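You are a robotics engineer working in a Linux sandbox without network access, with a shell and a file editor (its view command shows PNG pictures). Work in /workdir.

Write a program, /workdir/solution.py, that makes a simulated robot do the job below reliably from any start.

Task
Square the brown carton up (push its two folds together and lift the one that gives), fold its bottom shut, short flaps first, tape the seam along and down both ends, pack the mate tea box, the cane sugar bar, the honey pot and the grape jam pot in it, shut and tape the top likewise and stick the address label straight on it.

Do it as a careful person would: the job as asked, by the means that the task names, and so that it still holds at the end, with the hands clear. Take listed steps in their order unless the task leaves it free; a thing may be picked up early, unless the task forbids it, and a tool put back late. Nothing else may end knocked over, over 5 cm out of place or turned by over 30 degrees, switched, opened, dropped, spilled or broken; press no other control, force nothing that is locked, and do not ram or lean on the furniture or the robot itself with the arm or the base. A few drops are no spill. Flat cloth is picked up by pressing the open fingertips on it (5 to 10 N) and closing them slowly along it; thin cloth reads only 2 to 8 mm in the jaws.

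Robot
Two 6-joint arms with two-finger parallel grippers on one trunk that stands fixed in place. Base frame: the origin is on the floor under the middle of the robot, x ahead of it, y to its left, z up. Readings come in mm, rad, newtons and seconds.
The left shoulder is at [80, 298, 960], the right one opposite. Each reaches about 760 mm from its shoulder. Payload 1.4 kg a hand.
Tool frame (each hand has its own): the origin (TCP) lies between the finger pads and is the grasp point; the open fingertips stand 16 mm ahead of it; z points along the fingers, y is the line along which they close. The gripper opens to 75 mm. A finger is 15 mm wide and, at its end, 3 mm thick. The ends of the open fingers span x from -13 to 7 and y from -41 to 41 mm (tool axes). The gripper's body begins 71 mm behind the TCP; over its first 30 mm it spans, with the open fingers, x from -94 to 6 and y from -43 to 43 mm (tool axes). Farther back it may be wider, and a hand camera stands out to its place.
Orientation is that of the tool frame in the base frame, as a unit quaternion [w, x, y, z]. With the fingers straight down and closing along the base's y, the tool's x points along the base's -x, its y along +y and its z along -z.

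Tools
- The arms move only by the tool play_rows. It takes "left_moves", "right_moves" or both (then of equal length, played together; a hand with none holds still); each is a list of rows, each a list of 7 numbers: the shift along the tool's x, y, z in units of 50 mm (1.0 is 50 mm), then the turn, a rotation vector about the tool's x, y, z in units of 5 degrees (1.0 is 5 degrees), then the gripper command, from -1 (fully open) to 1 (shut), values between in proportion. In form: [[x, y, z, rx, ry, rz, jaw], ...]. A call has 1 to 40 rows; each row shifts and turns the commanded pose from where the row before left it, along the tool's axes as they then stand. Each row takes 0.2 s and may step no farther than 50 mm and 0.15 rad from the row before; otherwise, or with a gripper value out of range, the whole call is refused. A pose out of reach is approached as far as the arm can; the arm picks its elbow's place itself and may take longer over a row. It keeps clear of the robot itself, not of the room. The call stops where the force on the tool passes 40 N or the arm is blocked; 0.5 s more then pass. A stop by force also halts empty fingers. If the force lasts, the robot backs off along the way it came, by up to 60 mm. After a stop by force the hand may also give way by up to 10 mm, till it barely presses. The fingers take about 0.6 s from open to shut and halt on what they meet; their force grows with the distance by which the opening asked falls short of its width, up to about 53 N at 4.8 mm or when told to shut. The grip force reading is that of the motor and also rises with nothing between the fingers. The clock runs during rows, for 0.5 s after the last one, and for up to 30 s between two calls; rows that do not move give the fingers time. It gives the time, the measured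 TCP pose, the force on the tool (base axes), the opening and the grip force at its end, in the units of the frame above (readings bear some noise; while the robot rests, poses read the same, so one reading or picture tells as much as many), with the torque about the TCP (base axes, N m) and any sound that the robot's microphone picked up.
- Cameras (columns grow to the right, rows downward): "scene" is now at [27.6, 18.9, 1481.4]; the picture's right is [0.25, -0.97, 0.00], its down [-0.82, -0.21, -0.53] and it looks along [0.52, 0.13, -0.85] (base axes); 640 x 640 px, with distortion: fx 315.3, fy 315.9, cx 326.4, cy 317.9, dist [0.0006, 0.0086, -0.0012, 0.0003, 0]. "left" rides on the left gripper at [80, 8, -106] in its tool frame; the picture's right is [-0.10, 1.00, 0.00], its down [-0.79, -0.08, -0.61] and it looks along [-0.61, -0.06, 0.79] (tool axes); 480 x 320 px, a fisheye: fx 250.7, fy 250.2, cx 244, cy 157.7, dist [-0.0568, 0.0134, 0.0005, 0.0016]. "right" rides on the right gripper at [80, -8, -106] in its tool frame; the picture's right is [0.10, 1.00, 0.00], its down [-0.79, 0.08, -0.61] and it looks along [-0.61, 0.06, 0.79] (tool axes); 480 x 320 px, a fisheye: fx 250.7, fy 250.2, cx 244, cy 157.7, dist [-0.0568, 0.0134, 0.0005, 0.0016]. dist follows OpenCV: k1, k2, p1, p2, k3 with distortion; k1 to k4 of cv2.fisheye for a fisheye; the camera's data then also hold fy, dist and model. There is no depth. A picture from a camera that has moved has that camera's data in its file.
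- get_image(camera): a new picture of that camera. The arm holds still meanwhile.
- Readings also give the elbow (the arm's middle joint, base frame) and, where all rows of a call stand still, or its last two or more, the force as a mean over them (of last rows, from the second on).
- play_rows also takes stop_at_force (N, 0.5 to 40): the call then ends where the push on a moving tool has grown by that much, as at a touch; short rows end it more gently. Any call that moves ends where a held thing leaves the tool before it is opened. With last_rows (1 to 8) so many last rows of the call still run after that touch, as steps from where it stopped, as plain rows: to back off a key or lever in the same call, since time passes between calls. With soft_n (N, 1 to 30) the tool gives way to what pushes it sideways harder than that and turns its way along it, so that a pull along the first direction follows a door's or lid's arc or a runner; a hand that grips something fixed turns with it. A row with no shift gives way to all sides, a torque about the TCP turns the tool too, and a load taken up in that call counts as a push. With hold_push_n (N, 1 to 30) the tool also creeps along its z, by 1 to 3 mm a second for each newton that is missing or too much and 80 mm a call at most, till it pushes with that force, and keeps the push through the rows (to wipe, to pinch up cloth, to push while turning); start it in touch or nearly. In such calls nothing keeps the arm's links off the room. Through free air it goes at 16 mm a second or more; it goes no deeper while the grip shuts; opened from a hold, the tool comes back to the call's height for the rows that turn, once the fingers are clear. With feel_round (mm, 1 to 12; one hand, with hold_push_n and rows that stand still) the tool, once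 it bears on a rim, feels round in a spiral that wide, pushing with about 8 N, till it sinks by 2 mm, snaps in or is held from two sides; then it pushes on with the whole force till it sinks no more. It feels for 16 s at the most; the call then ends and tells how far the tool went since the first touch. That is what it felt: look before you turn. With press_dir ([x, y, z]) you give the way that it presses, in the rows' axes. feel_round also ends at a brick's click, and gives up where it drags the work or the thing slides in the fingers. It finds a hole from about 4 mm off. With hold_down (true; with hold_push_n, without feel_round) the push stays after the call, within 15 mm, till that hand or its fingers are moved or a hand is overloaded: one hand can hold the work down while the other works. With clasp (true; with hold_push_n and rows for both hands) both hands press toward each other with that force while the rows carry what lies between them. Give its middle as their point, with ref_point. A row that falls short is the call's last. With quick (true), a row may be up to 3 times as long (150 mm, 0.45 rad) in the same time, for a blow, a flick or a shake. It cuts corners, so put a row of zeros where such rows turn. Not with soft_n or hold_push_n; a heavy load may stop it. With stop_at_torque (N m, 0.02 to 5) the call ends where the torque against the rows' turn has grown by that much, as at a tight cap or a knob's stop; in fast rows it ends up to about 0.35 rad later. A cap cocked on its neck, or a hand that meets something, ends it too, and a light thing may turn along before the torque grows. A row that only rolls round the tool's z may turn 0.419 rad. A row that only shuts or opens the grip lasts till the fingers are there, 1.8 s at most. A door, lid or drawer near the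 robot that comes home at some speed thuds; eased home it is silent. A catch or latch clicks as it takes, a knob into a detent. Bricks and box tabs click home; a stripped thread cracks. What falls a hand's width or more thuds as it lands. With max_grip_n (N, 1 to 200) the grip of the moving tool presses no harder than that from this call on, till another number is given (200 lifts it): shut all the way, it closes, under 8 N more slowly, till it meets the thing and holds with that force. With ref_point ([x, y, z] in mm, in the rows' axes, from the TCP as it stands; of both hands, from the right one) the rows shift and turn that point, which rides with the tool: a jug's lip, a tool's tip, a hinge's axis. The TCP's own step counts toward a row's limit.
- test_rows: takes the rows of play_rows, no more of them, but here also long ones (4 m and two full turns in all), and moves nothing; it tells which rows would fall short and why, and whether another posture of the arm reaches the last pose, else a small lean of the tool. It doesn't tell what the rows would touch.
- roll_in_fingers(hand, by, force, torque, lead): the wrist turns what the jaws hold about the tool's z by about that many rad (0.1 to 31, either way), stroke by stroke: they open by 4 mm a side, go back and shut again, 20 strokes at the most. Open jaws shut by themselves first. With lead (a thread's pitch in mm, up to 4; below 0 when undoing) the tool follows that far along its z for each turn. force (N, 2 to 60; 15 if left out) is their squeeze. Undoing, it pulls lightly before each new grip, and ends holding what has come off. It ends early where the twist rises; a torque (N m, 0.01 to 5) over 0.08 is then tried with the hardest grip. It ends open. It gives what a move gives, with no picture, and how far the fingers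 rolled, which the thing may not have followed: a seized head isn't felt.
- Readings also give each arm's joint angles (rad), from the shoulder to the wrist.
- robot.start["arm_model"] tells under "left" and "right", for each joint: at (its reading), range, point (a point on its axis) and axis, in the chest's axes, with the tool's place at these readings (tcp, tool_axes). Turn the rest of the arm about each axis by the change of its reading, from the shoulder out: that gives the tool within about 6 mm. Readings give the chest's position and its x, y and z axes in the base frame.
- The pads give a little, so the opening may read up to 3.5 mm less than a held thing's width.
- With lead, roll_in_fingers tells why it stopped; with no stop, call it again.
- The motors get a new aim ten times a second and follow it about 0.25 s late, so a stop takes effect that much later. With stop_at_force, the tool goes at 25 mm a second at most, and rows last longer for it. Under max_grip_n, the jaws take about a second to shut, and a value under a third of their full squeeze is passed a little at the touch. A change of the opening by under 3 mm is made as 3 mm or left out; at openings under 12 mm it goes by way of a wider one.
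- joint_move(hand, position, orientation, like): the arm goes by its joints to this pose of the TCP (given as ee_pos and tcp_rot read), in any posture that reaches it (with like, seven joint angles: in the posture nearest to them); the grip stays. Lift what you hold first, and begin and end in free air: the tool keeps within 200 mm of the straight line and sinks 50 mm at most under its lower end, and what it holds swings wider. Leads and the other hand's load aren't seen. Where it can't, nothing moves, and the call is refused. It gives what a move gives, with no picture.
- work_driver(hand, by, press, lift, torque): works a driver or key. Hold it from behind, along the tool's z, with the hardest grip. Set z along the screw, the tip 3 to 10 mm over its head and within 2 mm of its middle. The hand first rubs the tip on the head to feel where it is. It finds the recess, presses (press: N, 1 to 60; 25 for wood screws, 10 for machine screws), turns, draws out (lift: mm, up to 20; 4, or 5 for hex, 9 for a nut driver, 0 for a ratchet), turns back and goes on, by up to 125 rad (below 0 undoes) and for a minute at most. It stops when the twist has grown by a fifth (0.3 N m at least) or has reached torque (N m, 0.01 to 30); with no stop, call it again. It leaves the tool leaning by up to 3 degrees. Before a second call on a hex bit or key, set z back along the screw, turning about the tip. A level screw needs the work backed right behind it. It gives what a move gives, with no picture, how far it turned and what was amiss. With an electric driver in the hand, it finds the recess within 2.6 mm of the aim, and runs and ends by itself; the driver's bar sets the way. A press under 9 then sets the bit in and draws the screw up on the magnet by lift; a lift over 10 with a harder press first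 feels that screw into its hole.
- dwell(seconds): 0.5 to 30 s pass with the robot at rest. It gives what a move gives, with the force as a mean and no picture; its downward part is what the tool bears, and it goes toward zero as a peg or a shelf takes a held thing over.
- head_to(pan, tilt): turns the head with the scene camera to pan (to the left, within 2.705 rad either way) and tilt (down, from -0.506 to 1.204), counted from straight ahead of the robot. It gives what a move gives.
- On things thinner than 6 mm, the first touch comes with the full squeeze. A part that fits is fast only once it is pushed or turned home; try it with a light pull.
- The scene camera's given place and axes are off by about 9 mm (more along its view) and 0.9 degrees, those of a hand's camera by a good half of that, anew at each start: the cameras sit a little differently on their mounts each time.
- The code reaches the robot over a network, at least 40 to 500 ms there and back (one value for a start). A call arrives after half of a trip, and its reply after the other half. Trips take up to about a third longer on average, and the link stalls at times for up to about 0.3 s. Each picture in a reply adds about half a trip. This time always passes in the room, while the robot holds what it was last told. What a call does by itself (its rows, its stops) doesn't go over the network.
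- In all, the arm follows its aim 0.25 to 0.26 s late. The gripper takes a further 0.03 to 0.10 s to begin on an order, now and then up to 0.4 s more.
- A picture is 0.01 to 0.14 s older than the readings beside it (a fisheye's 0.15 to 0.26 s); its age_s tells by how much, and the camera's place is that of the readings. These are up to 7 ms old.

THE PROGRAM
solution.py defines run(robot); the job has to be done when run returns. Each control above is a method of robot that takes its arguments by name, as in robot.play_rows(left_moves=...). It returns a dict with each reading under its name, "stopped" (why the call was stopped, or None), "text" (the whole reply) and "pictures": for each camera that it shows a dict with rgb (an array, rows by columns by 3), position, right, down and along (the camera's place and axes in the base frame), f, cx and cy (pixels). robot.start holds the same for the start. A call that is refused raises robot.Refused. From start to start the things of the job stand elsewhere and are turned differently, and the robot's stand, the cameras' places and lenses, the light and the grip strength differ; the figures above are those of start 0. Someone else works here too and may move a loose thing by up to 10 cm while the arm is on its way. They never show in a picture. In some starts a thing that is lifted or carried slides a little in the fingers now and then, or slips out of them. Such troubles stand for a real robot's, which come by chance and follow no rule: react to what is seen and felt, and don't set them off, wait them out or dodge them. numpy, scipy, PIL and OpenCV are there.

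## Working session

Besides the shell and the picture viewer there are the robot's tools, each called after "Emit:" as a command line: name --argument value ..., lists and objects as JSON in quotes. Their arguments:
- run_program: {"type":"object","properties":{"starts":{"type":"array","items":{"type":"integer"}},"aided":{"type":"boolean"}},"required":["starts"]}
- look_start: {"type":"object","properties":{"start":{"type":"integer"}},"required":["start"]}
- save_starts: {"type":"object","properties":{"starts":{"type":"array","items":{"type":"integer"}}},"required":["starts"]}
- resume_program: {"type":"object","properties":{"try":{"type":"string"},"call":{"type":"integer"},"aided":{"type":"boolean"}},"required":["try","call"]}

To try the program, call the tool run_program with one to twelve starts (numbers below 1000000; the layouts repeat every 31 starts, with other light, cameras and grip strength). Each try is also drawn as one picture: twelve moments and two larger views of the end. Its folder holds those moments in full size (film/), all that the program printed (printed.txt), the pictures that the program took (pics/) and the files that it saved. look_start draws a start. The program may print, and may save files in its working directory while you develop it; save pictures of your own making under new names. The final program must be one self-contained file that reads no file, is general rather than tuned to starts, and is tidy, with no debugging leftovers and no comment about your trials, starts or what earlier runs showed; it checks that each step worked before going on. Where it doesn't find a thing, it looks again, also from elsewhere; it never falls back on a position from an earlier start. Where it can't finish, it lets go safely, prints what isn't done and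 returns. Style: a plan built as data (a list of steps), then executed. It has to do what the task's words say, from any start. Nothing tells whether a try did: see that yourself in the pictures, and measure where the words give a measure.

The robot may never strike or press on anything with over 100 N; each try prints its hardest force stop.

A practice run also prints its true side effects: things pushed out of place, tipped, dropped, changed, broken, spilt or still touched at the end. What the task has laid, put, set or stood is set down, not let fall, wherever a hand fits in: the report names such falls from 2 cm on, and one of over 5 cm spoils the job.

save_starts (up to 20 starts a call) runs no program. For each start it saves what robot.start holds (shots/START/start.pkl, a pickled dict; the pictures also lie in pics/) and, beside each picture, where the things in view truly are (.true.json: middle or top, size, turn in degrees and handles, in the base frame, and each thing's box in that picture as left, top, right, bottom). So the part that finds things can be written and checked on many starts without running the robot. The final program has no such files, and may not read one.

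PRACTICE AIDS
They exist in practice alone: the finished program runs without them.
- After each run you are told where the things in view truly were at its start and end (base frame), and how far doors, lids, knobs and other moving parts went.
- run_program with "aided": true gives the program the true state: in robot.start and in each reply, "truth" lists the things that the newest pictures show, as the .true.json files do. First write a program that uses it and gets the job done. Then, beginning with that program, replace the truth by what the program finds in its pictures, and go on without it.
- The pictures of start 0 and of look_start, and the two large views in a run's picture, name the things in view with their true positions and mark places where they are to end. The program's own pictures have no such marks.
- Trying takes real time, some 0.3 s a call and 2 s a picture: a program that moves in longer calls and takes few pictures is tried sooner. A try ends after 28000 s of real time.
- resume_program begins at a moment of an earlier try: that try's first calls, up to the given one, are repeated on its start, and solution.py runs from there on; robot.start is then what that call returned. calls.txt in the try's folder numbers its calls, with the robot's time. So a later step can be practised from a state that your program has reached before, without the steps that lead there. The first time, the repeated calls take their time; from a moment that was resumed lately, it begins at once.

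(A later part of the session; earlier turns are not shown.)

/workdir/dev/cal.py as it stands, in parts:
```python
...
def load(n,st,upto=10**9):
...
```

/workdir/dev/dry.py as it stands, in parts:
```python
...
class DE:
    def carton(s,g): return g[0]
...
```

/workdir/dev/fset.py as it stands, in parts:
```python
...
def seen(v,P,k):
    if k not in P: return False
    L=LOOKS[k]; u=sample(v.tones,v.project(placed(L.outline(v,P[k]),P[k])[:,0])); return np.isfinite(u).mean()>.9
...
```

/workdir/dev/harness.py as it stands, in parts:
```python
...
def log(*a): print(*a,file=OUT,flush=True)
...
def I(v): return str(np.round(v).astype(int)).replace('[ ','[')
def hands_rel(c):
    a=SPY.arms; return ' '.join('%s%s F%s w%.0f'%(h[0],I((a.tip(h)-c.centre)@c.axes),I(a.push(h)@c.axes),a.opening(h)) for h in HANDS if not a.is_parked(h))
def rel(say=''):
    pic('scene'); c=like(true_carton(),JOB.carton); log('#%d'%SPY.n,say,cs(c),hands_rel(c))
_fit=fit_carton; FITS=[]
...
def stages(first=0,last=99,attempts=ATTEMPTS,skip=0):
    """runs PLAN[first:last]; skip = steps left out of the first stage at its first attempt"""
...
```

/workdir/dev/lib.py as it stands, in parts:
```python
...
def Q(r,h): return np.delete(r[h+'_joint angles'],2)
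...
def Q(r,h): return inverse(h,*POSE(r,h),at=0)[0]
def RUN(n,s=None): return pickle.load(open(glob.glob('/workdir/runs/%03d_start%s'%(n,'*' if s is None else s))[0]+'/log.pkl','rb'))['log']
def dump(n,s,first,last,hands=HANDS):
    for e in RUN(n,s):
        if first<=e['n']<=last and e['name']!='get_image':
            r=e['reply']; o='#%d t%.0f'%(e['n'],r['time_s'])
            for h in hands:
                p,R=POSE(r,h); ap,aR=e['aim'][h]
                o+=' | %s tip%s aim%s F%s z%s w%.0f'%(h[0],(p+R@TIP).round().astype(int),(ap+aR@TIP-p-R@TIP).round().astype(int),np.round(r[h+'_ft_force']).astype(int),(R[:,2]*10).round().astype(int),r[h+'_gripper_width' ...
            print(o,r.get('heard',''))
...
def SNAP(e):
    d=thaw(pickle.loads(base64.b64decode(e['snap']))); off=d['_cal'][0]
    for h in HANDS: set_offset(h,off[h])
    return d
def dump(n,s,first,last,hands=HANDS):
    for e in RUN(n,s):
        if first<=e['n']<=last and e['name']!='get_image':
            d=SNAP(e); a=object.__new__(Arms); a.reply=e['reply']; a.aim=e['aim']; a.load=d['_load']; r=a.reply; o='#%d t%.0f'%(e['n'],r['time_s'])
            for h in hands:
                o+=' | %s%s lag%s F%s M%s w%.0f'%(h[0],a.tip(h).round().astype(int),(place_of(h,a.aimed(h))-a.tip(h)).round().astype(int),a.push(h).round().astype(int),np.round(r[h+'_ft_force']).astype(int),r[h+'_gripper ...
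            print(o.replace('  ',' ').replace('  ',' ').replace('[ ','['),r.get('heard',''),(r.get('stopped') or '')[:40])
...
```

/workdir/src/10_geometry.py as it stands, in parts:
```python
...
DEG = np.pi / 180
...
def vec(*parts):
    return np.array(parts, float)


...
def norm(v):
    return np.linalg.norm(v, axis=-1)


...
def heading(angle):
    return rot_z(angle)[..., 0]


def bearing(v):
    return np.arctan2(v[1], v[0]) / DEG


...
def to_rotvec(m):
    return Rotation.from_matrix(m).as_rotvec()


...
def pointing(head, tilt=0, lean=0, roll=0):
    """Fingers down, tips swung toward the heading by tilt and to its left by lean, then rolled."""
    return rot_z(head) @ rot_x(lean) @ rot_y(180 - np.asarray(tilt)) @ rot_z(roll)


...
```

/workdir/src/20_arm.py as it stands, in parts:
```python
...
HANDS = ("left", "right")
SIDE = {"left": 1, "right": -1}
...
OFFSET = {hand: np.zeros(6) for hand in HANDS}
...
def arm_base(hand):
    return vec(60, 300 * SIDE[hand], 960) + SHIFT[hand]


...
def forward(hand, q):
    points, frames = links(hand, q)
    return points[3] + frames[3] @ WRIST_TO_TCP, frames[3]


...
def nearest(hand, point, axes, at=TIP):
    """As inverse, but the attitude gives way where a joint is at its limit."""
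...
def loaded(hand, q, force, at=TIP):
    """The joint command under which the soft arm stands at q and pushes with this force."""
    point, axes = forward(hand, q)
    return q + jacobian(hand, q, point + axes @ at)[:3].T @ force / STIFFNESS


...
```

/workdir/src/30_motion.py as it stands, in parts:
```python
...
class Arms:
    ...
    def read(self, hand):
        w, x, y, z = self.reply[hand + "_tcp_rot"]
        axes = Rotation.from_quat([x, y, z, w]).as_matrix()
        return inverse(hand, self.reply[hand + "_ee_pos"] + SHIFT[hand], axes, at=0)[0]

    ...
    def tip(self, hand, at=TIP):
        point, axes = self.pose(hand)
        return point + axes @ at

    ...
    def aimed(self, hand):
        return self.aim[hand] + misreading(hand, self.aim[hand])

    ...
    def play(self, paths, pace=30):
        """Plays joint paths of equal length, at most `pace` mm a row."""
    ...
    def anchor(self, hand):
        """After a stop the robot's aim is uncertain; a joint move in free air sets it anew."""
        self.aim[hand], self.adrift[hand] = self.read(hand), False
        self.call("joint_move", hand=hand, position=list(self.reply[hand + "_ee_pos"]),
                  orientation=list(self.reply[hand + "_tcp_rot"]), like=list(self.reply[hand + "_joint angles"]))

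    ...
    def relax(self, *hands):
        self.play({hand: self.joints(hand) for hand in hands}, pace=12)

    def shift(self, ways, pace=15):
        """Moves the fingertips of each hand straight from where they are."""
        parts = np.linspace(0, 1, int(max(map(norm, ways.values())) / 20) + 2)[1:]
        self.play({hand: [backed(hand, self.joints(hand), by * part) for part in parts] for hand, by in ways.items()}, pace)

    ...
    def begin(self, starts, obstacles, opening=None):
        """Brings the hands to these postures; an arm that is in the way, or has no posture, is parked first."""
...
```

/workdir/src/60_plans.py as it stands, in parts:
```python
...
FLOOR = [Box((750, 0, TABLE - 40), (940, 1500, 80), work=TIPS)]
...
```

```bash
cd /workdir/dev; cat harness.py 2>/dev/null | head -120 || ls
```

```text
# ---- dev harness (not in the final program)
import pickle, sys, time, traceback, base64
np.set_printoptions(precision=1,suppress=True,linewidth=170)
OUT=open('out.txt','w')
def log(*a): print(*a,file=OUT,flush=True)
FRICTION = vec(0.5, 0.8, 0.8, 0.1, 0.08, 0.08)
def _push(self, hand, at=TIP):
    q = self.joints(hand)
    torque = STIFFNESS * (self.aimed(hand) - self.bearing_load(hand, q))
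    lever = jacobian(hand, q, self.tip(hand, at))[:3].T
    return np.linalg.lstsq(lever / FRICTION[:, None], torque / FRICTION, rcond=None)[0]
Arms.push=_push
class Spy:
    def __init__(s,robot):
        s.r=robot; s.Refused=robot.Refused; s.start=robot.start; s.T={}; s.n=0; s.calls=[]; s.arms=None; s.snap=None; s.note(robot.start)
        if 'RESUME' in globals(): s.n=RESUME['n']; s.T=RESUME['T']; s.start=dict(RESUME['reply'])
    def note(s,r):
        for t in r.get('truth',[]):
            o=s.T.get(t['name'])
            if o and 'carton' not in t['name'] and 'gun' not in t['name'] and 'centre' in t and t['centre'][2]<790 and np.linalg.norm(np.subtract(t['centre'],o['centre']))>7: log('#%d MOVED'%s.n,t['name'],np.round(o['centre']),'->',np.round(t['centre']),t.get('tilt'),'since',o['n'])
        for t in r.get('truth',[]): s.T[t['name'].replace('brown carton ','')]=dict(t,n=s.n)
    def __getattr__(s,name):
        def f(**kw):
            r=getattr(s.r,name)(**kw); s.n+=1; s.note(r); a=s.arms
            last=r if 'left_ee_pos' in r else a.reply
            s.calls.append(dict(n=s.n,name=name,kw=kw if name!='play_rows' else list(kw),T=dict(s.T),pictures=r.get('pictures'),truth=r.get('truth'),aim=dict(a.aim),asked=dict(a.asked),
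                reply={k:v for k,v in last.items() if k not in('text','pictures','truth')},snap=s.snap and s.snap(),where=[f.name for f in traceback.extract_stack()[-7:-1]]))
            if r.get('stopped'): log('#%d STOP'%s.n,r['stopped'][:200])
            if 'thud' in r.get('heard',''): log('#%d HEARD'%s.n,r['heard'])
            for k in r:
                if 'out of reach' in k: log('#%d SHORT'%s.n,k[:5],r[k][:120])
            return r
        return f
    def save(s): pickle.dump(dict(start=s.r.start,log=s.calls),open('log.pkl','wb'))
def pic(c): return SPY.arms.call('get_image',camera=c)['pictures'][c]
def true_carton(T=None):
    """z axis: toward the bottom flaps, or up when it stands; from the newest truth of any parts"""
    T=T or SPY.T; fl={k:v for k,v in T.items() if k.endswith('flap')}; new=max(v.get('n',0) for v in fl.values())
    from scipy.optimize import least_squares
    idx={'right':0,'left':1,'back':2,'front':3}
    th=max([(T[k].get('n',0),abs(180*(k[0]=='b')-T[k]['now'])) for k in ('right wall','left wall','back wall') if k in T])[1]
    def build(p):
        ang=lambda e:[T.get('%s %s flap'%(n,e),{'now':0})['now'] for n in idx]
        return Carton(p[:3],from_rotvec(p[3:]),ang('bottom'),ang('top'),th)
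    def res(p):
        c=build(p); r=[]
        for k,v in T.items():
            w=k.split(); wt=1 if v.get('n',0)>=new else 1e-3
            if k=='brown carton': r+=list((c.wall(3)[0]-v['centre'])*wt)
            elif w[-1]=='wall': r+=list((c.wall(idx[w[0]])[0]-v['centre'])*wt)
            elif w[-1]=='flap':
                h,d,n=c.flap(idx[w[0]],v['now'],1 if w[1]=='bottom' else -1); r+=list((h-v['pivot'])*wt)+list((h+d*37.5-v['centre'])*wt)
        return np.array(r)
    s=min((least_squares(res,np.r_[450,0,830,to_rotvec(rot_z(y)@r)]) for y in (-80,10,100,190) for r in (rot_x(0),rot_x(90),rot_x(170),rot_y(90),rot_y(-90))),key=lambda s:s.cost)
    c=build(s.x)
    if c.axes[2,2]<-.7: c=Carton(c.centre,c.axes*vec(1,-1,-1),[c.lower[i] for i in (0,1,3,2)],[c.upper[i] for i in (0,1,3,2)],180-th)
    return c
def cs(c): return 'C%s yaw %.0f up %s corner %.0f U%s L%s'%(c.centre.round().astype(int),bearing(c.axes[:,0]) if abs(c.axes[2,0])<.7 else bearing(c.axes[:,1])-90,(c.axes[:,2]*57.3).round().astype(int),c.corner,np.round(c.upper).astype(int),np.round(c.lower).astype(int))
def like(c,e):
    if e is None: return c
    o=[c,c.half_round(0)]
    if max(c.upper+c.lower)>80 and max(e.upper+e.lower)>80 and min(max(e.upper),max(e.lower))<30: o=[k for k in o if (max(k.lower)>80)==(max(e.lower)>80)] or o
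    return max(o+[k.half_round(2) for k in o],key=lambda k:(k.axes*e.axes).sum())
def tru(T):
    return {k:vec(*(T[n]['centre']+rot_z(T[n]['yaw'])@vec(28,9.5,0)*(k=='gun'))[:2],T[n]['yaw']+90*(k=='label')) for k,n in TN.items() if n in T}
def perr(k,p,t): d=p-t; d[2]=wrap(d[2],{'gun':360,'label':360,'honey':.01,'jam':.01}.get(k,180)); return d
def cerr(c):
    if not SPY.T: return ''
    t=like(true_carton(),c); return 'ERR %s %.0f %.0f %s'%((c.centre-t.centre).round().astype(int),wrap(bearing(c.axes[:,0])-bearing(t.axes[:,0])),c.corner-t.corner,np.round(vec(*c.upper)-t.upper).astype(int))
def freeze(v):
    if isinstance(v,dict): return {k:freeze(x) for k,x in v.items()}
    if isinstance(v,(list,tuple)): return [freeze(x) for x in v]
    if type(v).__name__ in globals() and hasattr(v,'__dict__'): return {'__c':type(v).__name__,**freeze(vars(v))}
    return v
def thaw(v):
    if isinstance(v,list): return [thaw(x) for x in v]
        d={k:thaw(x) for k,x in v.items() if k!='__c'}
        if '__c' not in v: return d
        o=object.__new__(globals()[v['__c']]); o.__dict__.update(d); return o
    return v
TN={'tea':'mate tea box','sugar':'cane sugar bar','honey':'honey pot','jam':'grape jam pot','label':'address label','gun':'red tape gun'}
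def I(v): return str(np.round(v).astype(int)).replace('[ ','[')
def hands_rel(c):
    a=SPY.arms; return ' '.join('%s%s F%s w%.0f'%(h[0],I((a.tip(h)-c.centre)@c.axes),I(a.push(h)@c.axes),a.opening(h)) for h in HANDS if not a.is_parked(h))
def rel(say=''):
    pic('scene'); c=like(true_carton(),JOB.carton); log('#%d'%SPY.n,say,cs(c),hands_rel(c))
_fit=fit_carton; FITS=[]
def fit_carton(view,e):
    r=_fit(view,e); SPY.calls[-1].setdefault('expected',[]).append(freeze(e)); FITS.append('%.0f/%.2f'%r[:2]); return r
_carton=Eyes.carton
def _c(self,g):
    FITS.clear()
    try: c=_carton(self,g)
    except Trouble: log('#%d'%SPY.n,'LOOK FAILED',*FITS,SPY.T and cs(true_carton())); raise
    log('#%d'%SPY.n,'LOOK',*FITS,cs(c),cerr(c),hands_rel(c)); return c
Eyes.carton=_c
_cal=Eyes.calibrate
def _k(self,*a): t=_cal(self,*a); log('calibrated %.2f'%t); return t
Eyes.calibrate=_k
def _wrap_look(kind):
    f=getattr(Look,kind)
    def g(self,view,*a):
        pose,shown=f(self,view,*a); name=([k for k,v in LOOKS.items() if v is self]+['stuck'])[0]; t=tru(SPY.T); tn='label' if name=='stuck' else name
        log('#%d'%SPY.n,kind,name,view.camera,I(pose),'%.2f'%shown,I(perr(tn,pose,t[tn])) if tn in t else ''); return pose,shown
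    setattr(Look,kind,g)
_wrap_look('find'); _wrap_look('confirm')
_fg=fit_grip
def fit_grip(view,p,A,grip):
    g,s=_fg(view,p,A,grip); log('#%d'%SPY.n,'GRIP %.2f'%s,(g.tip-grip.tip).round(1),(to_rotvec(g.axes@grip.axes.T)/DEG).round(1)); return g,s
_to=Roller.to
def _t(self,x,z,pitch,push=vec(0,0,0)):
    a=self.arms; n=SPY.n
    try: _to(self,x,z,pitch,push)
    finally:
        at=a.load['right'].at; log('#%d'%SPY.n,'roll',I([x,z,pitch]),I((a.tip('right',at)-self.carton.centre)@self.carton.axes),I(a.push('right',at)@self.carton.axes),a.reply.get('heard',''),'lag%.0f'%norm(place_of('left',a.aimed('left'))-a.tip('left')) if self.hold else '')
Roller.to=_t
_pack=pack
```

```bash
cd /workdir/dev; python3 - <<'E'
exec(open('/workdir/dev/lib.py').read())
for s in (29,12,28,17):
    L=RUN(112,s)
    k=0
    for i,e in enumerate(L):
        r=e['reply']
        if e['name']=='play_rows' and r.get('stopped') and 'blocked' in r['stopped']:
            k+=1
            if s==29 and k>3: continue
            p=L[i-1]
            print('==',s,e['n'],e['where'][-4:-1],e['kw'],'dt %.1f'%(r['time_s']-p['reply']['time_s']), r['stopped'])
            for h in HANDS:
                if h+'_moves' in e['kw']:
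                    print('   ',h,'prev dq',((p['aim'][h]-Q(p['reply'],h))/DEG).round(1),'aim step',((e['aim'][h]-p['aim'][h])/DEG).round(1),'\n      moved',((Q(r,h)-Q(p['reply'],h))/DEG).round(1),'q',(Q(r,h)/DEG).round(0),'F',r[h+'_ft_force'])
E
grep -n "blocked" -B2 -A1 ../runs/112_start29/calls.txt | head -12 | cut -c1-600
```

```text
== 29 215 ['_p', 'play', 'send'] ['right_moves'] dt 2.7 stopped in row 8 (right hand): the arm was blocked; the commanded pose is now the measured one
    right prev dq [0.4 1.5 2.4 7.8 0.4 2.2] aim step [ 10.2  -6.5   9.7  -4.3 -11.4  -5.8] 
      moved [ 10.   -6.5   9.4  -4.9 -11.6  -7.9] q [ 39. -10. 125. -12.  20. -36.] F [0.0, -0.1, -0.5]
== 29 268 ['_p', 'play', 'send'] ['right_moves'] dt 2.7 stopped in row 8 (right hand): the arm was blocked; the commanded pose is now the measured one
    right prev dq [0.4 1.4 2.3 8.  0.1 2.8] aim step [ 10.2  -6.4   9.6  -4.3 -11.3  -5.9] 
      moved [ 10.3  -6.7   9.9  -5.5 -12.1  -7.7] q [ 39. -10. 126. -13.  20. -36.] F [-0.2, 0.2, 0.6]
== 29 321 ['_p', 'play', 'send'] ['right_moves'] dt 2.7 stopped in row 8 (right hand): the arm was blocked; the commanded pose is now the measured one
    right prev dq [0.4 1.5 2.5 7.4 0.3 2.7] aim step [ 10.2  -6.6   9.8  -4.3 -11.4  -5.8] 
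      moved [  9.9  -6.6   9.9  -5.8 -11.6  -7.9] q [ 39. -10. 125. -12.  21. -36.] F [-0.5, -1.0, 0.0]
== 12 179 ['_p', 'play', 'send'] ['left_moves'] dt 2.3 stopped in row 5 (left hand): the arm was blocked; the commanded pose is now the measured one
    left prev dq [-0.2  2.2  2.3  7.5  1.5  2. ] aim step [-2.3  1.4  4.6 -8.9  3.9  5.4] 
      moved [ -2.6   1.6   5.1 -12.2   3.7   6.4] q [-24.   7. 142. -39. -21.  56.] F [-0.1, -0.6, 0.4]
== 12 201 ['_p', 'play', 'send'] ['right_moves', 'left_moves'] dt 7.4 stopped in row 30 (left hand): the arm was blocked; the commanded pose is now the measured one
    left prev dq [-0.   2.1  2.1  7.7  0.4 -1.1] aim step [ 0.  -0.  -0.  -0.   0.1  0. ] 
      moved [-0.4  0.2  0.4 -1.9  1.2  0.5] q [-36.   7. 143. -39.   3.  52.] F [1.0, 0.4, 1.1]
    right prev dq [ 0.4 -0.2 -0.6  0.2 -0.3  0.2] aim step [ 1.1 21.7 -3.8 -7.6 -0.9  0.8] 
      moved [  1.1  19.7  -6.8 -18.1  -1.3   0.6] q [ 34.   8. 115.   4.   2.  -0.] F [-0.8, 0.1, 1.3]
== 28 241 ['_p', 'play', 'send'] ['right_moves', 'left_moves'] dt 2.0 stopped in row 3 (left hand): the arm was blocked (hand on something outside); the commanded pose is now the measured one
    left prev dq [-0.4  3.6  3.2  9.   0.6  1.4] aim step [ 0.  -0.2 -0.   0.5 -0.1  0.1] 
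      moved [ 0.1 -0.3  0.3 -3.  -0.1 -0.5] q [-31.  43.  63.  45.   3. -93.] F [-0.1, -0.1, -0.6]
    right prev dq [-0.6 -1.1 -1.4 -4.5 -4.4 -5.6] aim step [-1.3  1.7  1.6 -3.2 -1.3 -1.9] 
      moved [-0.4  2.1  2.7  1.9  2.8  3.3] q [ 66.  -8. 149. -38.  -7. -50.] F [0.4, 0.2, -3.5]
== 17 522 ['_p', 'play', 'send'] ['right_moves', 'left_moves'] dt 1.8 stopped in row 4 (left hand): the arm was blocked (hand on something outside); the commanded pose is now the measured one
    left prev dq [-0.7  3.4  2.9  9.7  0.5  1.5] aim step [ 0.  -0.2  0.   0.4 -0.1  0.1] 
      moved [ 0.1 -0.1 -0.2 -2.1 -0.2 -0.7] q [-27.  35.  95.  21.  -5. -87.] F [-1.0, -0.2, -0.2]
    right prev dq [-0.7 -1.1 -0.2 -1.7 -4.5 -5.4] aim step [-1.4  2.2  1.3 -2.2 -1.3 -1.9] 
      moved [-0.   2.6  0.7  0.8  2.4  3.5] q [ 82.  19. 142. -61. -29. -45.] F [0.4, 0.9, -4.2]
```

```bash
cd /workdir/dev; cat > /tmp/lag2.py <<'E'
exec(open('/workdir/dev/lib.py').read())
R=[]
for d in sorted(glob.glob('/workdir/runs/112_*')):
    s=int(d.split('start')[1]); L=RUN(112,s)
    for i,e in enumerate(L):
        if e['name']!='play_rows' or e['reply'].get('stopped'): continue
        for h in HANDS:
            if h+'_moves' in e['kw']:
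                q=Q(e['reply'],h); dq=(e['aim'][h]-q)/DEG
                if np.abs(dq).max()>5:
                    (p,A),(pa,Aa)=forward(h,q),forward(h,e['aim'][h])
                    nxt=L[i+1]['reply'].get('stopped') if i+1<len(L) else None
                    R.append((s,e['n'],h,e['where'][-5],dq,norm(pa-p),norm(to_rotvec(A.T@Aa))/DEG,bool(nxt),q/DEG,(pa-p)))
pickle.dump(R,open('/tmp/lag2.pkl','wb'))
E
python3 /tmp/lag2.py; python3 - <<'E'
import pickle,numpy as np
np.set_printoptions(precision=1,suppress=True,linewidth=170)
R=pickle.load(open('/tmp/lag2.pkl','rb'))
for name,key in (('dq4',lambda r:abs(r[4][3])),('lag',lambda r:r[5]),('rot',lambda r:r[6]),('pitchsum',lambda r:abs(r[4][1:4].sum()))):
    print(name); seen=set()
    for r in sorted(R,key=key,reverse=True):
        k=(r[0],r[2],r[3])
        if k in seen: continue
        seen.add(k); print('  ',r[0],r[1],r[2],r[3],r[4],'lag %.0f rot %.1f'%r[5:7],r[7],r[9].round())
        if len(seen)>7: break
E
```

```text
dq4
   2 122 left squeeze [ -3.7   0.6  -3.6 -11.2 -13.7  -4.2] lag 93 rot 21.1 False [ 32. -72.  49.]
   17 589 left to [-0.3  3.1  2.7 11.1  0.7  1.8] lag 87 rot 16.8 False [-61.  30. -54.]
   4 283 left to [-0.4  4.7  0.4 10.7  1.4  1.1] lag 70 rot 15.9 False [-43.  24. -49.]
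   9 245 left to [-0.4  3.8  2.3 10.3  0.6  1.7] lag 84 rot 16.6 False [-51.  26. -62.]
   30 231 left to [-0.5  3.6  2.7  9.8  0.4  1.2] lag 73 rot 16.3 False [-52.  28. -44.]
   4 512 left fold_long_flaps [-0.3  1.1  0.2  9.6  0.4 -1. ] lag 51 rot 11.2 False [-22.  11. -45.]
   27 532 left to [-0.5  4.4  2.2  9.5  1.6  1. ] lag 78 rot 16.2 False [-55.  30. -47.]
   20 251 left to [-0.4  3.9  2.6  9.5  0.4  1.7] lag 73 rot 16.2 False [-50.  27. -46.]
lag
   2 122 right squeeze [ 6.9  2.3  0.7  7.4 15.5  4.1] lag 102 rot 20.6 False [-67.  75.  17.]
   2 122 left squeeze [ -3.7   0.6  -3.6 -11.2 -13.7  -4.2] lag 93 rot 21.1 False [ 32. -72.  49.]
   9 237 left tape_seam [-0.5  4.5  2.8  7.3  2.9  4.6] lag 89 rot 15.7 False [-36.  23. -78.]
   28 235 left tape_seam [-0.3  4.   3.1  7.   3.3  5.4] lag 87 rot 15.8 False [-34.  27. -76.]
   17 589 left to [-0.3  3.1  2.7 11.1  0.7  1.8] lag 87 rot 16.8 False [-61.  30. -54.]
   28 240 left to [-0.4  3.6  3.2  9.   0.6  1.4] lag 85 rot 16.0 True [-49.  27. -64.]
   9 247 left to [-0.3  3.7  2.4 10.3  0.6  1.7] lag 84 rot 16.6 False [-51.  26. -62.]
   30 504 left to [-0.3  3.5  4.   9.   1.   1.6] lag 84 rot 16.6 False [-58.  37. -48.]
rot
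   2 122 left squeeze [ -3.7   0.6  -3.6 -11.2 -13.7  -4.2] lag 93 rot 21.1 False [ 32. -72.  49.]
   2 122 right squeeze [ 6.9  2.3  0.7  7.4 15.5  4.1] lag 102 rot 20.6 False [-67.  75.  17.]
   17 589 left to [-0.3  3.1  2.7 11.1  0.7  1.8] lag 87 rot 16.8 False [-61.  30. -54.]
   9 247 left to [-0.3  3.7  2.4 10.3  0.6  1.7] lag 84 rot 16.6 False [-51.  26. -62.]
   30 503 left to [-0.3  3.5  3.9  9.1  1.   1.6] lag 83 rot 16.6 False [-58.  37. -48.]
   12 294 left to [-0.6  3.8  3.4  9.1  0.3  1.5] lag 73 rot 16.4 False [-53.  25. -44.]
   27 532 left to [-0.5  4.4  2.2  9.5  1.6  1. ] lag 78 rot 16.2 False [-55.  30. -47.]
   20 253 left to [-0.4  3.9  2.6  9.5  0.4  1.7] lag 73 rot 16.2 False [-50.  27. -46.]
pitchsum
   17 589 left to [-0.3  3.1  2.7 11.1  0.7  1.8] lag 87 rot 16.8 False [-61.  30. -54.]
   30 503 left to [-0.3  3.5  3.9  9.1  1.   1.6] lag 83 rot 16.6 False [-58.  37. -48.]
   9 245 left to [-0.4  3.8  2.3 10.3  0.6  1.7] lag 84 rot 16.6 False [-51.  26. -62.]
   12 294 left to [-0.6  3.8  3.4  9.1  0.3  1.5] lag 73 rot 16.4 False [-53.  25. -44.]
   27 532 left to [-0.5  4.4  2.2  9.5  1.6  1. ] lag 78 rot 16.2 False [-55.  30. -47.]
   20 251 left to [-0.4  3.9  2.6  9.5  0.4  1.7] lag 73 rot 16.2 False [-50.  27. -46.]
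   28 240 left to [-0.4  3.6  3.2  9.   0.6  1.4] lag 85 rot 16.0 True [-49.  27. -64.]
   4 283 left to [-0.4  4.7  0.4 10.7  1.4  1.1] lag 70 rot 15.9 False [-43.  24. -49.]
```

```bash
cd /workdir; sed -n 213,218p runs/112_start29/calls.txt | cut -c1-200; sed -n '120,200p' dev/harness.py; cat dev/mk.sh; grep -n "^#2[01][0-9]" runs/112_start29/out.txt | cut -c1-140 | tail -22
```

```text
213 447.1 s play_rows
214 449.9 s play_rows
215 452.6 s play_rows
216 454.3 s play_rows
217 455.1 s play_rows
218 455.9 s joint_move
_pack=pack
def pack(job,name):
    new=name not in job.packed; _pack(job,name)
    if new and SPY.T:
        t=SPY.T[TN[name]]; c=like(true_carton(),job.carton); log('packed',name,I((t['centre']-c.centre)@c.axes),round(wrap(t['yaw']-bearing(c.axes[:,0]),180)),t.get('tilt'),t['n'])
for _,st in PLAN:
    for k,s_ in enumerate(st):
        if isinstance(s_,partial): st[k]=partial(pack,**s_.keywords)
def snap():
    return base64.b64encode(pickle.dumps({k:freeze(v) for k,v in vars(JOB).items() if k not in('arms','eyes')}|{'_load':freeze(JOB.arms.load),'_cal':(dict(OFFSET),JOB.eyes.errors,JOB.eyes.mounts)})).decode()
def succeeds(job,steps,what):
    try:
        for step in steps:
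            t,n=time.process_time(),SPY.n; step(job)
            if SPY.n>n: SPY.calls[-1]['snap']=snap(); log('== #%d'%SPY.n,getattr(step,'__name__','pack'),'done t=%d cpu %d'%(SPY.arms.reply['time_s'],time.process_time()-t))
    except Exception as e:
        log('#%d'%SPY.n,'TROUBLE' if isinstance(e,Trouble) else 'CRASH',what+':',e,[(f.name,f.lineno) for f in traceback.extract_tb(sys.exc_info()[2])][-4:]); print('Trouble',what,e); SPY.save()
        return False
    return True
def stages(first=0,last=99,attempts=ATTEMPTS,skip=0):
    """runs PLAN[first:last]; skip = steps left out of the first stage at its first attempt"""
    job=JOB
    for number,(what,steps) in list(enumerate(PLAN))[first:last]:
        for job.attempt in range(attempts):
            if succeeds(job,[free_hands,take_stock_again]+steps if job.attempt else steps[skip*(number==first):],what): break
        else:
            succeeds(job,[free_hands],'free the hands'); log('GAVE UP',what); return
    log('FINISHED')
def dev_run(robot,main):
    global SPY,JOB,RESUME
    if 'RESUMES' in globals(): RESUME=min(RESUMES,key=lambda r:abs(r['reply']['time_s']-robot.start['time_s']) if 'time_s' in robot.start else 0)
    SPY=Spy(robot); a=Arms(SPY); SPY.arms=a; JOB=Job(a,Eyes(a) if 'RESUME' not in globals() else object.__new__(Eyes)); JOB.eyes.arms=a; SPY.snap=snap
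    if 'RESUME' in globals():
        a.aim={h:np.array(v) for h,v in RESUME['aim'].items()}; a.asked=RESUME['asked']
        if RESUME['snap']:
            d=thaw(pickle.loads(base64.b64decode(RESUME['snap']))); a.load=d.pop('_load'); off,JOB.eyes.errors,JOB.eyes.mounts=d.pop('_cal'); [set_offset(h,off[h]) for h in HANDS]; vars(JOB).update(d)
    try: main(a)
    except Exception:
        log("CRASH",repr(sys.exc_info()[1]),[(f.name,f.lineno) for f in traceback.extract_tb(sys.exc_info()[2])][-4:]); print('CRASH')
    finally: SPY.save()
def run(robot): dev_run(robot,main)
#!/bin/bash
# mk.sh files... : src + harness + files + stdin -> solution.py
cd /workdir; (cat src/*.py dev/harness.py "$@"; cat) > solution.py; python3 -m py_compile solution.py; date +%T
48:#200 roll [120  18  86] [120   1  16] [-6 -1  1] rip lag30
49:#201 roll [120  30  86] [119   1  30] [-6 -1  0]  lag30
50:#202 roll [119  42  86] [119   1  41] [-6 -1  1] rip lag30
51:#203 roll [119  56  86] [117  -1  60] [-1  1 -1]  lag52
52:#204 roll [114  70  83] [102  -1  68] [0 0 0]  lag54
53:#205 roll [98 64 80] [85  2 66] [0  0 -2]  lag55
54:#206 roll [96 62 80] [88  4 65] [0  0 -3] rip lag58
55:#207 roll [94 65 80] [84  1 64] [-1 -1 -9]  lag54
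56:#208 roll [75 64 80] [71 -1 64] [-1   0 -10]  lag54
57:#209 roll [52 64 80] [49  0 64] [-1  0 -9] rip, rip lag54
58:#210 roll [30 64 80] [28 -1 64] [-1   0 -10] rip lag54
59:#214 roll [5 64 67] [-2  1 63] [-1   0 -10] rip, rip 
60:#215 STOP stopped in row 8 (right hand): the arm was blocked; the commanded pose is now the measured one
61:#215 roll [-20  63  58] [-21   1  66] [0  0 -5] rip 
62:#215 TROUBLE tape the bottom: stopped in row 8 (right hand): the arm was blocked; the commanded pose is now the measured one [('to', 2258
```

```bash
cd /workdir; dev/mk.sh <<'EOF'
def main(a):
    stages(0,1)
    c=JOB.carton.centre*vec(1,1,0)+Z*746
    for hand,tilt,roll,step,slide in (('right',20,0,1,0),('right',55,0,1,0),('right',55,0,4,0),('right',55,0,1,12),('left',55,90,1,0),('left',55,0,1,0),('left',20,0,2,0)):
        try:
            head=bearing(c-arm_base(hand))
            P=lambda p:nearest(hand,p,pointing(head,tilt,0,roll))
            a.begin({hand:P(c+Z*60)},FLOOR,0); a.play({hand:P(c)},10)
            log('==',hand,tilt,roll,step,slide,I(P(c)/DEG))
            for k,f in enumerate(np.arange(4,30,step)):
                q=P(c+heading(head+90)*slide*(k%2)); aim=loaded(hand,q,-Z*f); t=a.reply['time_s']
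                try: a.play({hand:aim},7)
                finally:
                    r=a.read(hand); g=SPY.calls[-1]['aim'][hand]; (p,A),(pa,Aa)=forward(hand,r),forward(hand,g)
                    log('#%d f%d'%(SPY.n,f),((g-r)/DEG).round(1),'lag %.0f rot %.1f'%(norm(pa-p),norm(to_rotvec(A.T@Aa))/DEG),I(pa-p),a.reply[hand+'_ft_force'],'dt %.1f'%(a.reply['time_s']-t))
        except Trouble as e: log('T',e)
        try: a.relax(hand); a.shift({hand:Z*60})
        except Trouble as e: log('T',e)
EOF
```

```text
21:42:03
```

Emit:
run_program --starts '[29]' --aided true

```text
start 29: the program ran to its end; ended at 209 s after 143 calls; force stops 0; side effects: none; picture: runs/113_start29/film.png
truly, at the start (base frame, mm): brown carton middle [440.0, -39.0, 742.0], turned -89.0 degrees; mate tea box middle [546.0, 287.0, 761.0], turned 21.0 degrees; brown carton inside top [396.0, -40.0, 818.0], turned -89.0 degrees; cane sugar bar middle [392.0, 185.0, 758.0], turned -96.0 degrees; honey pot middle [363.0, -362.0, 763.0], turned -162.0 degrees; grape jam pot middle [503.0, -375.0, 763.0], turned 156.0 degrees; address label middle [582.0, 163.0, 815.0], turned -114.0 degrees; red tape gun middle [503.0, -516.0, 769.0], turned 2.0 degrees; brown carton right bottom flap middle [359.0, -226.0, 744.0], turned to -0.0 degrees (shut 90.0, open 0.0); brown carton back bottom flap middle [354.0, -191.0, 751.0], turned to 0.0 degrees (shut 90.0, open 0.0); brown carton back wall middle [443.0, -189.0, 751.0], turned to 178.0 degrees (shut 90.0, open 0.0)
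truly, at the end (base frame, mm): brown carton middle [456.0, -39.0, 742.0], turned -88.0 degrees; mate tea box middle [546.0, 287.0, 761.0], turned 21.0 degrees; brown carton inside top [412.0, -40.0, 818.0], turned -88.0 degrees; cane sugar bar middle [392.0, 185.0, 758.0], turned -96.0 degrees; honey pot middle [363.0, -362.0, 763.0], turned -162.0 degrees; grape jam pot middle [503.0, -375.0, 763.0], turned 156.0 degrees; address label middle [582.0, 163.0, 815.0], turned -114.0 degrees; brown carton back wall middle [463.0, -188.0, 751.0], turned to 178.0 degrees (shut 90.0, open 0.0); brown carton front bottom flap middle [368.0, -42.0, 742.0], turned to 0.1 degrees (shut 90.0, open 0.0); brown carton back bottom flap middle [374.0, -192.0, 751.0], turned to 0.3 degrees (shut 90.0, open 0.0); brown carton left wall middle [455.0, -3.0, 748.0], turned to 2.0 degrees (shut 90.0, open 0.0); brown carton left bottom flap middle [370.0, -7.0, 748.0], turned to 0.2 degrees (shut 90.0, open 0.0); brown carton front top flap middle [545.0, -35.0, 742.0], turned to 0.1 degrees (shut 90.0, open 0.0); brown carton back top flap middle [551.0, -185.0, 751.0], turned to 0.0 degrees (shut 90.0, open 0.0); brown carton left top flap middle [540.0, 0.0, 748.0], turned to 0.0 degrees (shut 90.0, open 0.0); label feeder middle [606.0, 152.0, 777.0], turned -114.0 degrees
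truly, parts that move: brown carton right bottom flap turns from 90 (shut) to 0 (open) degrees: -0 at the start, -0 to -0 on the way, -0 at the end; brown carton back bottom flap turns from 90 (shut) to 0 (open) degrees: 0 at the start, 0 to 0.6 on the way, 0.3 at the end; brown carton back wall turns from 90 (shut) to 0 (open) degrees: 178 at the start, 178 to 178 on the way, 178 at the end; brown carton left wall turns from 90 (shut) to 0 (open) degrees: 2 at the start, 2 to 2 on the way, 2 at the end; brown carton left top flap turns from 90 (shut) to 0 (open) degrees: 0 at the start, 0 to 0 on the way, 0 at the end; brown carton left bottom flap turns from 90 (shut) to 0 (open) degrees: 0 at the start, 0 to 0.4 on the way, 0.2 at the end; brown carton front top flap turns from 90 (shut) to 0 (open) degrees: 0 at the start, 0 to 0.1 on the way, 0.1 at the end; brown carton front bottom flap turns from 90 (shut) to 0 (open) degrees: 0 at the start, 0 to 0.1 on the way, 0.1 at the end
```

```bash
cd /workdir; sed -n '/^== right/,$p' runs/113_start29/out.txt | grep -B4 "STOP\|^== \|^T " | cut -c1-150 | tail -70
```

```text
== right 20 0 1 0 [25 42 99 18  0  0]
--
#56 f26 [-0.   8.2  5.1  4.8  0.3  0.3] lag 109 rot 18.1 [-83 -37 -60] [-1.8, -0.3, 29.6] dt 0.8
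#57 f27 [0.2 8.4 5.4 5.  0.1 0.2] lag 114 rot 18.9 [-87 -38 -62] [-0.3, 0.0, 31.6] dt 0.8
#58 f28 [0.1 8.9 5.4 5.4 0.3 0.2] lag 117 rot 19.6 [-90 -40 -63] [-2.5, -0.6, 32.2] dt 0.8
#59 f29 [0.1 9.2 5.6 5.6 0.3 0.3] lag 121 rot 20.4 [-94 -41 -65] [-1.3, -0.2, 32.6] dt 0.7
== right 55 0 1 0 [25  38 138 -51   0   0]
--
#74 f14 [ 0.4  5.2  2.6 15.2  0.4  0.6] lag 123 rot 23.0 [-93 -37 -71] [-3.4, -0.5, 20.1] dt 1.0
#75 f15 [ 0.3  5.5  2.5 16.2  0.5  0.6] lag 128 rot 24.2 [-98 -40 -73] [-4.1, -1.6, 24.1] dt 1.0
#76 f16 [ 0.5  5.8  2.7 17.3  0.5  0.8] lag 136 rot 25.8 [-105  -42  -76] [-4.4, -1.6, 23.5] dt 1.0
#77 f17 [ 0.2  5.6  2.9 18.1  0.6  0.8] lag 140 rot 26.6 [-109  -45  -75] [-3.4, -2.0, 24.4] dt 0.9
#78 STOP stopped in row 2 (right hand): the arm was blocked (hand on something outside); the commanded pose is now the measured one
#78 f18 [ 0.3  6.1  3.4 22.8  0.5  0.2] lag 167 rot 32.3 [-129  -55  -90] [-0.4, 0.5, 0.0] dt 1.5
T stopped in row 2 (right hand): the arm was blocked (hand on something outside); the commanded pose is now the measured one
== right 55 0 4 0 [25  38 138 -51   0   0]
#84 f4 [-0.   2.1  0.8  5.   0.2 -0. ] lag 44 rot 7.9 [-29 -13 -30] [0.2, -0.2, 5.3] dt 1.6
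#85 f8 [-0.1  2.9  1.7  9.7  0.2 -0. ] lag 77 rot 14.4 [-54 -25 -49] [-0.1, -0.6, 8.6] dt 1.6
#86 STOP stopped in row 5 (right hand): the arm was blocked (hand on something outside); the commanded pose is now the measured one
#86 f12 [-0.2  3.9  2.5 17.4  0.3 -0.5] lag 123 rot 23.9 [-89 -42 -73] [0.9, -0.2, -0.3] dt 2.0
T stopped in row 5 (right hand): the arm was blocked (hand on something outside); the commanded pose is now the measured one
== right 55 0 1 12 [25  38 138 -51   0   0]
--
#93 f5 [-0.1  1.9  0.9  7.1  0.3  0. ] lag 52 rot 10.0 [-35 -18 -35] [-2.1, -1.0, 5.5] dt 1.0
#94 f6 [-0.1  2.2  1.3  8.   0.3 -0.3] lag 61 rot 11.5 [-42 -19 -39] [0.4, 0.6, 8.3] dt 1.0
#95 f7 [ 0.2  2.6  1.2  9.4 -0.4  0.4] lag 69 rot 13.1 [-47 -23 -44] [0.0, -0.2, 8.9] dt 1.0
#96 f8 [-0.4  2.8  1.6 10.1  0.8 -0.3] lag 77 rot 14.6 [-54 -25 -48] [0.1, 0.2, 9.4] dt 0.9
#97 STOP stopped in row 2 (right hand): the arm was blocked (hand on something outside); the commanded pose is now the measured one
#97 f9 [ 0.1  3.   2.  14.1 -0.3 -0.2] lag 98 rot 19.1 [-68 -35 -61] [0.3, 0.2, -1.1] dt 1.5
T stopped in row 2 (right hand): the arm was blocked (hand on something outside); the commanded pose is now the measured one
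== left 55 90 1 0 [-53  53 112 -41   5  87]
--
#105 f5 [ 0.4  2.4  0.3  6.3 -0.8 -1.2] lag 53 rot 9.1 [-16  23 -44] [-0.5, -0.2, 5.7] dt 1.0
#106 f6 [ 0.3  2.7  0.6  7.3 -0.9 -1.4] lag 63 rot 10.8 [-21  28 -52] [-1.5, 1.1, 7.5] dt 1.0
#107 f7 [ 0.2  3.1  0.8  8.6 -0.9 -1.6] lag 73 rot 12.6 [-26  33 -59] [-1.4, 0.2, 8.1] dt 0.9
#108 f8 [ 0.3  3.6  1.1  9.5 -1.2 -1.7] lag 83 rot 14.2 [-30  38 -67] [-1.5, 1.3, 9.2] dt 1.1
#109 STOP stopped in row 2 (left hand): the arm was blocked (hand on something outside); the commanded pose is now the measured one
#109 f9 [ 0.3  4.1  1.3 13.5 -1.9 -2.3] lag 107 rot 19.1 [-40  49 -86] [0.2, -0.5, -1.0] dt 1.5
T stopped in row 2 (left hand): the arm was blocked (hand on something outside); the commanded pose is now the measured one
== left 55 0 1 0 [-47  50 108 -32   0   0]
--
#119 f8 [0.  3.9 2.  8.1 0.  0.1] lag 87 rot 14.0 [-38  41 -67] [-1.3, 1.0, 11.4] dt 1.0
#120 f9 [ 0.2  4.3  2.4  8.9 -0.1  0. ] lag 97 rot 15.6 [-42  47 -73] [-0.1, 0.4, 11.9] dt 1.0
#121 f10 [ 0.1  4.6  2.7  9.8 -0.1 -0. ] lag 106 rot 17.1 [-48  53 -79] [-0.5, -0.3, 13.7] dt 1.0
#122 f11 [-0.   5.   2.8 10.9  0.2 -0.1] lag 115 rot 18.7 [-53  58 -84] [-0.7, 0.2, 14.8] dt 1.0
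#123 STOP stopped in row 2 (left hand): the arm was blocked (hand on something outside); the commanded pose is now the measured one
#123 f12 [ 0.1  5.8  3.2 14.4  0.   0.1] lag 140 rot 23.4 [-64   70 -102] [-0.3, 0.5, -1.0] dt 1.4
T stopped in row 2 (left hand): the arm was blocked (hand on something outside); the commanded pose is now the measured one
== left 20 0 2 0 [-47  67  50  42   0   0]
--
#137 f20 [-0.   8.   4.3  5.   0.1 -0. ] lag 118 rot 17.3 [-54  58 -87] [-0.4, 1.0, 20.5] dt 0.9
#138 f22 [ 0.   8.8  4.1  6.  -0.  -0. ] lag 127 rot 18.9 [-59  63 -93] [2.1, -2.5, 22.8] dt 1.0
#139 f24 [-0.   9.3  5.1  5.8  0.1 -0.1] lag 137 rot 20.2 [-64  69 -99] [0.6, -0.4, 24.7] dt 1.0
#140 f26 [-0.   9.8  5.9  6.2  0.1 -0.1] lag 147 rot 21.9 [-70   76 -105] [0.1, -0.2, 26.1] dt 1.0
#141 STOP stopped in row 1 (left hand): the arm was blocked (hand on something outside); the commanded pose is now the measured one
#141 f28 [ 0.  11.6  6.   8.3  0.1  0.1] lag 171 rot 26.0 [-82   89 -121] [-0.1, 0.9, 0.3] dt 0.7
T stopped in row 1 (left hand): the arm was blocked (hand on something outside); the commanded pose is now the measured one
```

```bash
cd /workdir; sed -n '/^== right 55 0 1 0/,/^T /p' runs/113_start29/out.txt | head -16 | cut -c1-110; cd dev; python3 - <<'E'
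exec(open('/workdir/dev/lib.py').read())
for s in (29,12,28,17,4,9,30,2,0,20,26,27):
    L=RUN(112,s); SNAP(L[60]); o=str(s)+' '+str({h:(OFFSET[h]/DEG).round(1) for h in HANDS})
    # right-hand lags in the roll at x=-20
    import re
    for l in open('/workdir/runs/112_start%d/out.txt'%s):
        m=re.match(r'#(\d+) roll \[-20 ',l)
        if m:
            e=[e for e in L if e['n']==int(m[1])][0]; o+=' '+str(((e['aim']['right']-Q(e['reply'],'right'))/DEG).round(1)); break
    print(o.replace('array',''))
E
```

```text
== right 55 0 1 0 [25  38 138 -51   0   0]
#64 f4 [ 0.2  2.   0.9  5.  -0.1  0.1] lag 44 rot 7.9 [-29 -12 -30] [-1.8, -1.1, 10.0] dt 1.6
#65 f5 [0.3 2.3 1.1 6.2 0.1 0.2] lag 52 rot 9.6 [-36 -14 -35] [-0.1, -0.5, 10.1] dt 1.0
#66 f6 [0.2 2.6 1.3 7.2 0.1 0.2] lag 60 rot 11.0 [-42 -17 -40] [-1.4, -0.5, 11.5] dt 1.0
#67 f7 [0.2 2.9 1.5 8.  0.2 0.4] lag 68 rot 12.4 [-48 -19 -44] [-2.9, -1.3, 14.3] dt 0.9
#68 f8 [0.2 3.3 1.6 9.1 0.3 0.3] lag 76 rot 14.0 [-54 -22 -49] [-2.0, -0.7, 14.4] dt 1.0
#69 f9 [ 0.3  3.5  1.8 10.1  0.4  0.4] lag 83 rot 15.4 [-60 -24 -52] [-3.8, -0.7, 14.3] dt 1.0
#70 f10 [ 0.1  3.9  1.9 11.1  0.4  0.4] lag 91 rot 16.9 [-66 -27 -56] [-2.3, -1.2, 16.3] dt 1.0
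#71 f11 [ 0.4  4.2  2.2 12.   0.2  0.5] lag 99 rot 18.3 [-73 -29 -60] [-3.2, -1.2, 19.2] dt 1.0
#72 f12 [ 0.4  4.5  2.3 13.2  0.2  0.5] lag 107 rot 19.9 [-80 -32 -64] [-2.5, -0.4, 18.9] dt 1.0
#73 f13 [ 0.4  4.9  2.4 14.   0.3  0.6] lag 115 rot 21.3 [-86 -35 -67] [-3.6, -2.1, 21.4] dt 0.9
#74 f14 [ 0.4  5.2  2.6 15.2  0.4  0.6] lag 123 rot 23.0 [-93 -37 -71] [-3.4, -0.5, 20.1] dt 1.0
#75 f15 [ 0.3  5.5  2.5 16.2  0.5  0.6] lag 128 rot 24.2 [-98 -40 -73] [-4.1, -1.6, 24.1] dt 1.0
#76 f16 [ 0.5  5.8  2.7 17.3  0.5  0.8] lag 136 rot 25.8 [-105  -42  -76] [-4.4, -1.6, 23.5] dt 1.0
#77 f17 [ 0.2  5.6  2.9 18.1  0.6  0.8] lag 140 rot 26.6 [-109  -45  -75] [-3.4, -2.0, 24.4] dt 0.9
#78 STOP stopped in row 2 (right hand): the arm was blocked (hand on something outside); the commanded pose is
29 {'left': ([-0. , -0.1,  0. ,  0.3,  1.7,  2.1]), 'right': ([-0.1, -0.2, -0.4, -5. ,  0. ,  0.5])} [ 3.3 -2.6  6.3  8.7 -2.   5. ]
12 {'left': ([-0.8, -0.1, -0.6, -6.1,  1.8, -0. ]), 'right': ([-0.3, -0.3, -0. ,  3.8, -0.1, -2.7])} [-1.1  5.3  1.   5.5  1.6  4.2]
28 {'left': ([ 0.7, -0.4, -0.3, -0.9, -2.4, -0.9]), 'right': ([ 0. , -0. , -0. , -0.1, -1.5, -0.1])} [ 1.4  1.9  1.8  9.1 -0.5  4.6]
17 {'left': ([ 0.1,  0. ,  0.9, -2. ,  1.9,  1.8]), 'right': ([-0.3, -0.1, -0. ,  0.9, -0.9, -2.6])} [1.2 2.8 1.4 7.9 0.  4. ]
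4 {'left': ([-0.3, -0.3, -0. ,  4.4,  3.3,  2.3]), 'right': ([-0.3,  0. ,  0.1,  0.4, -0.3,  1.5])} [0.7 2.5 1.7 8.  0.3 3.9]
9 {'left': ([ 0.1, -0.2, -0.3, -1. ,  0. ,  2.1]), 'right': ([-0.1, -0.1, -0.1,  2.9, -0.4, -6.1])} [0.2 4.8 0.9 6.6 0.5 4. ]
30 {'left': ([ 0.4, -0. , -0.2, -1.8,  0.2, -1.7]), 'right': ([-0.2, -0.2,  0.3,  0.2,  0.3,  2.9])} [0.3 1.5 2.6 7.9 0.6 3.9]
2 {'left': ([ 0. , -0.4,  0. ,  1. , -0.6,  0.7]), 'right': ([-0.6,  0.1, -0.4, -0.2,  0.1, -7. ])} [ 1.9  2.3  1.7  8.5 -0.5  4.3]
0 {'left': ([-0. , -0.2, -0.2, -3.6,  0.9, -0.8]), 'right': ([-0.3, -0.1, -0.3, -4.1,  0.8,  5.1])} [ 1.9 -2.4  6.   8.8 -0.6  4.6]
20 {'left': ([ 0.5, -0.1, -0.3, -1.1, -1.5,  0.6]), 'right': ([-0.2,  0. ,  0. , -0.7, -0.3, -0.4])} [ 1.3  1.7  1.4  9.1 -0.7  4.9]
26 {'left': ([ 0.1,  0.3, -0. ,  0.7,  0.8, -4.7]), 'right': ([-0.6, -0.2,  0.1,  1.7,  2.7,  1.9])} [-1.4  1.4  3.1  7.5  2.8  3.3]
27 {'left': ([ 0.2, -0.2, -0.4, -0.8,  0.4,  0.1]), 'right': ([ 0.2, -0.1,  0.3,  1. , -0.6, -0.6])} [0.  2.4 1.5 7.9 1.1 4. ]
```

```bash
cd /workdir; dev/mk.sh <<'EOF'
def main(a):
    stages(0,1)
    C={h:JOB.carton.centre*vec(1,1,0)+Z*746+Y*(SIDE[h]*85-40) for h in HANDS}
    def P(hand,p,tilt=55,roll=90): return nearest(hand,p,pointing(bearing(C[hand]-arm_base(hand)),tilt,0,roll if hand=='left' else 0))
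    def say(w,hand):
        r=a.read(hand); g=SPY.calls[-1]['aim'][hand]; (p,A),(pa,Aa)=forward(hand,r),forward(hand,g)
        log('#%d'%SPY.n,w,hand,((g-r)/DEG).round(1),'lag %.0f rot %.1f'%(norm(pa-p),norm(to_rotvec(A.T@Aa))/DEG),a.reply[hand+'_ft_force'],'tip',I(a.tip(hand)))
    def tr(w,hand,f):
        try: f(); say(w,hand); return True
        except Trouble: say(w+' BLOCKED',hand); return False
    a.begin({h:P(h,C[h]+Z*50) for h in HANDS},FLOOR,0)
    for h in HANDS: say('free',h)
    a.play({h:P(h,C[h]) for h in HANDS},10)
    tr('r5','right',lambda:a.play({'right':loaded('right',P('right',C['right']),-Z*5)},7))
    for f in (6,8,9,10,11,12):
        if not tr('f%d'%f,'left',lambda:a.play({'left':loaded('left',P('left',C['left']),-Z*f)},7)): break
        if not tr(' still','left',lambda:a.play({'left':a.aimed('left')},7)): break
    say('other','right')
    a.adrift['left']=False
    a.play({h:[P(h,C[h]),P(h,C[h]+Z*50)] for h in HANDS},10)
    for h in HANDS: say('free',h)
    for h in HANDS:
        a.anchor(h); a.play({h:P(h,C[h]+Z*50)},10); say('anchored',h)
    for h in HANDS:
        for f in (5,6,7,8,9,10,11):
            a.play({h:P(h,C[h])},10)
            ok=tr('jump f%d'%f,h,lambda:a.play({h:loaded(h,P(h,C[h]),-Z*f)},7))
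            a.play({h:[P(h,C[h]),P(h,C[h]+Z*20)]},10)
            if not ok: a.anchor(h)
        a.play({h:P(h,C[h]+Z*50)},10)
EOF
```

```text
21:48:49
```

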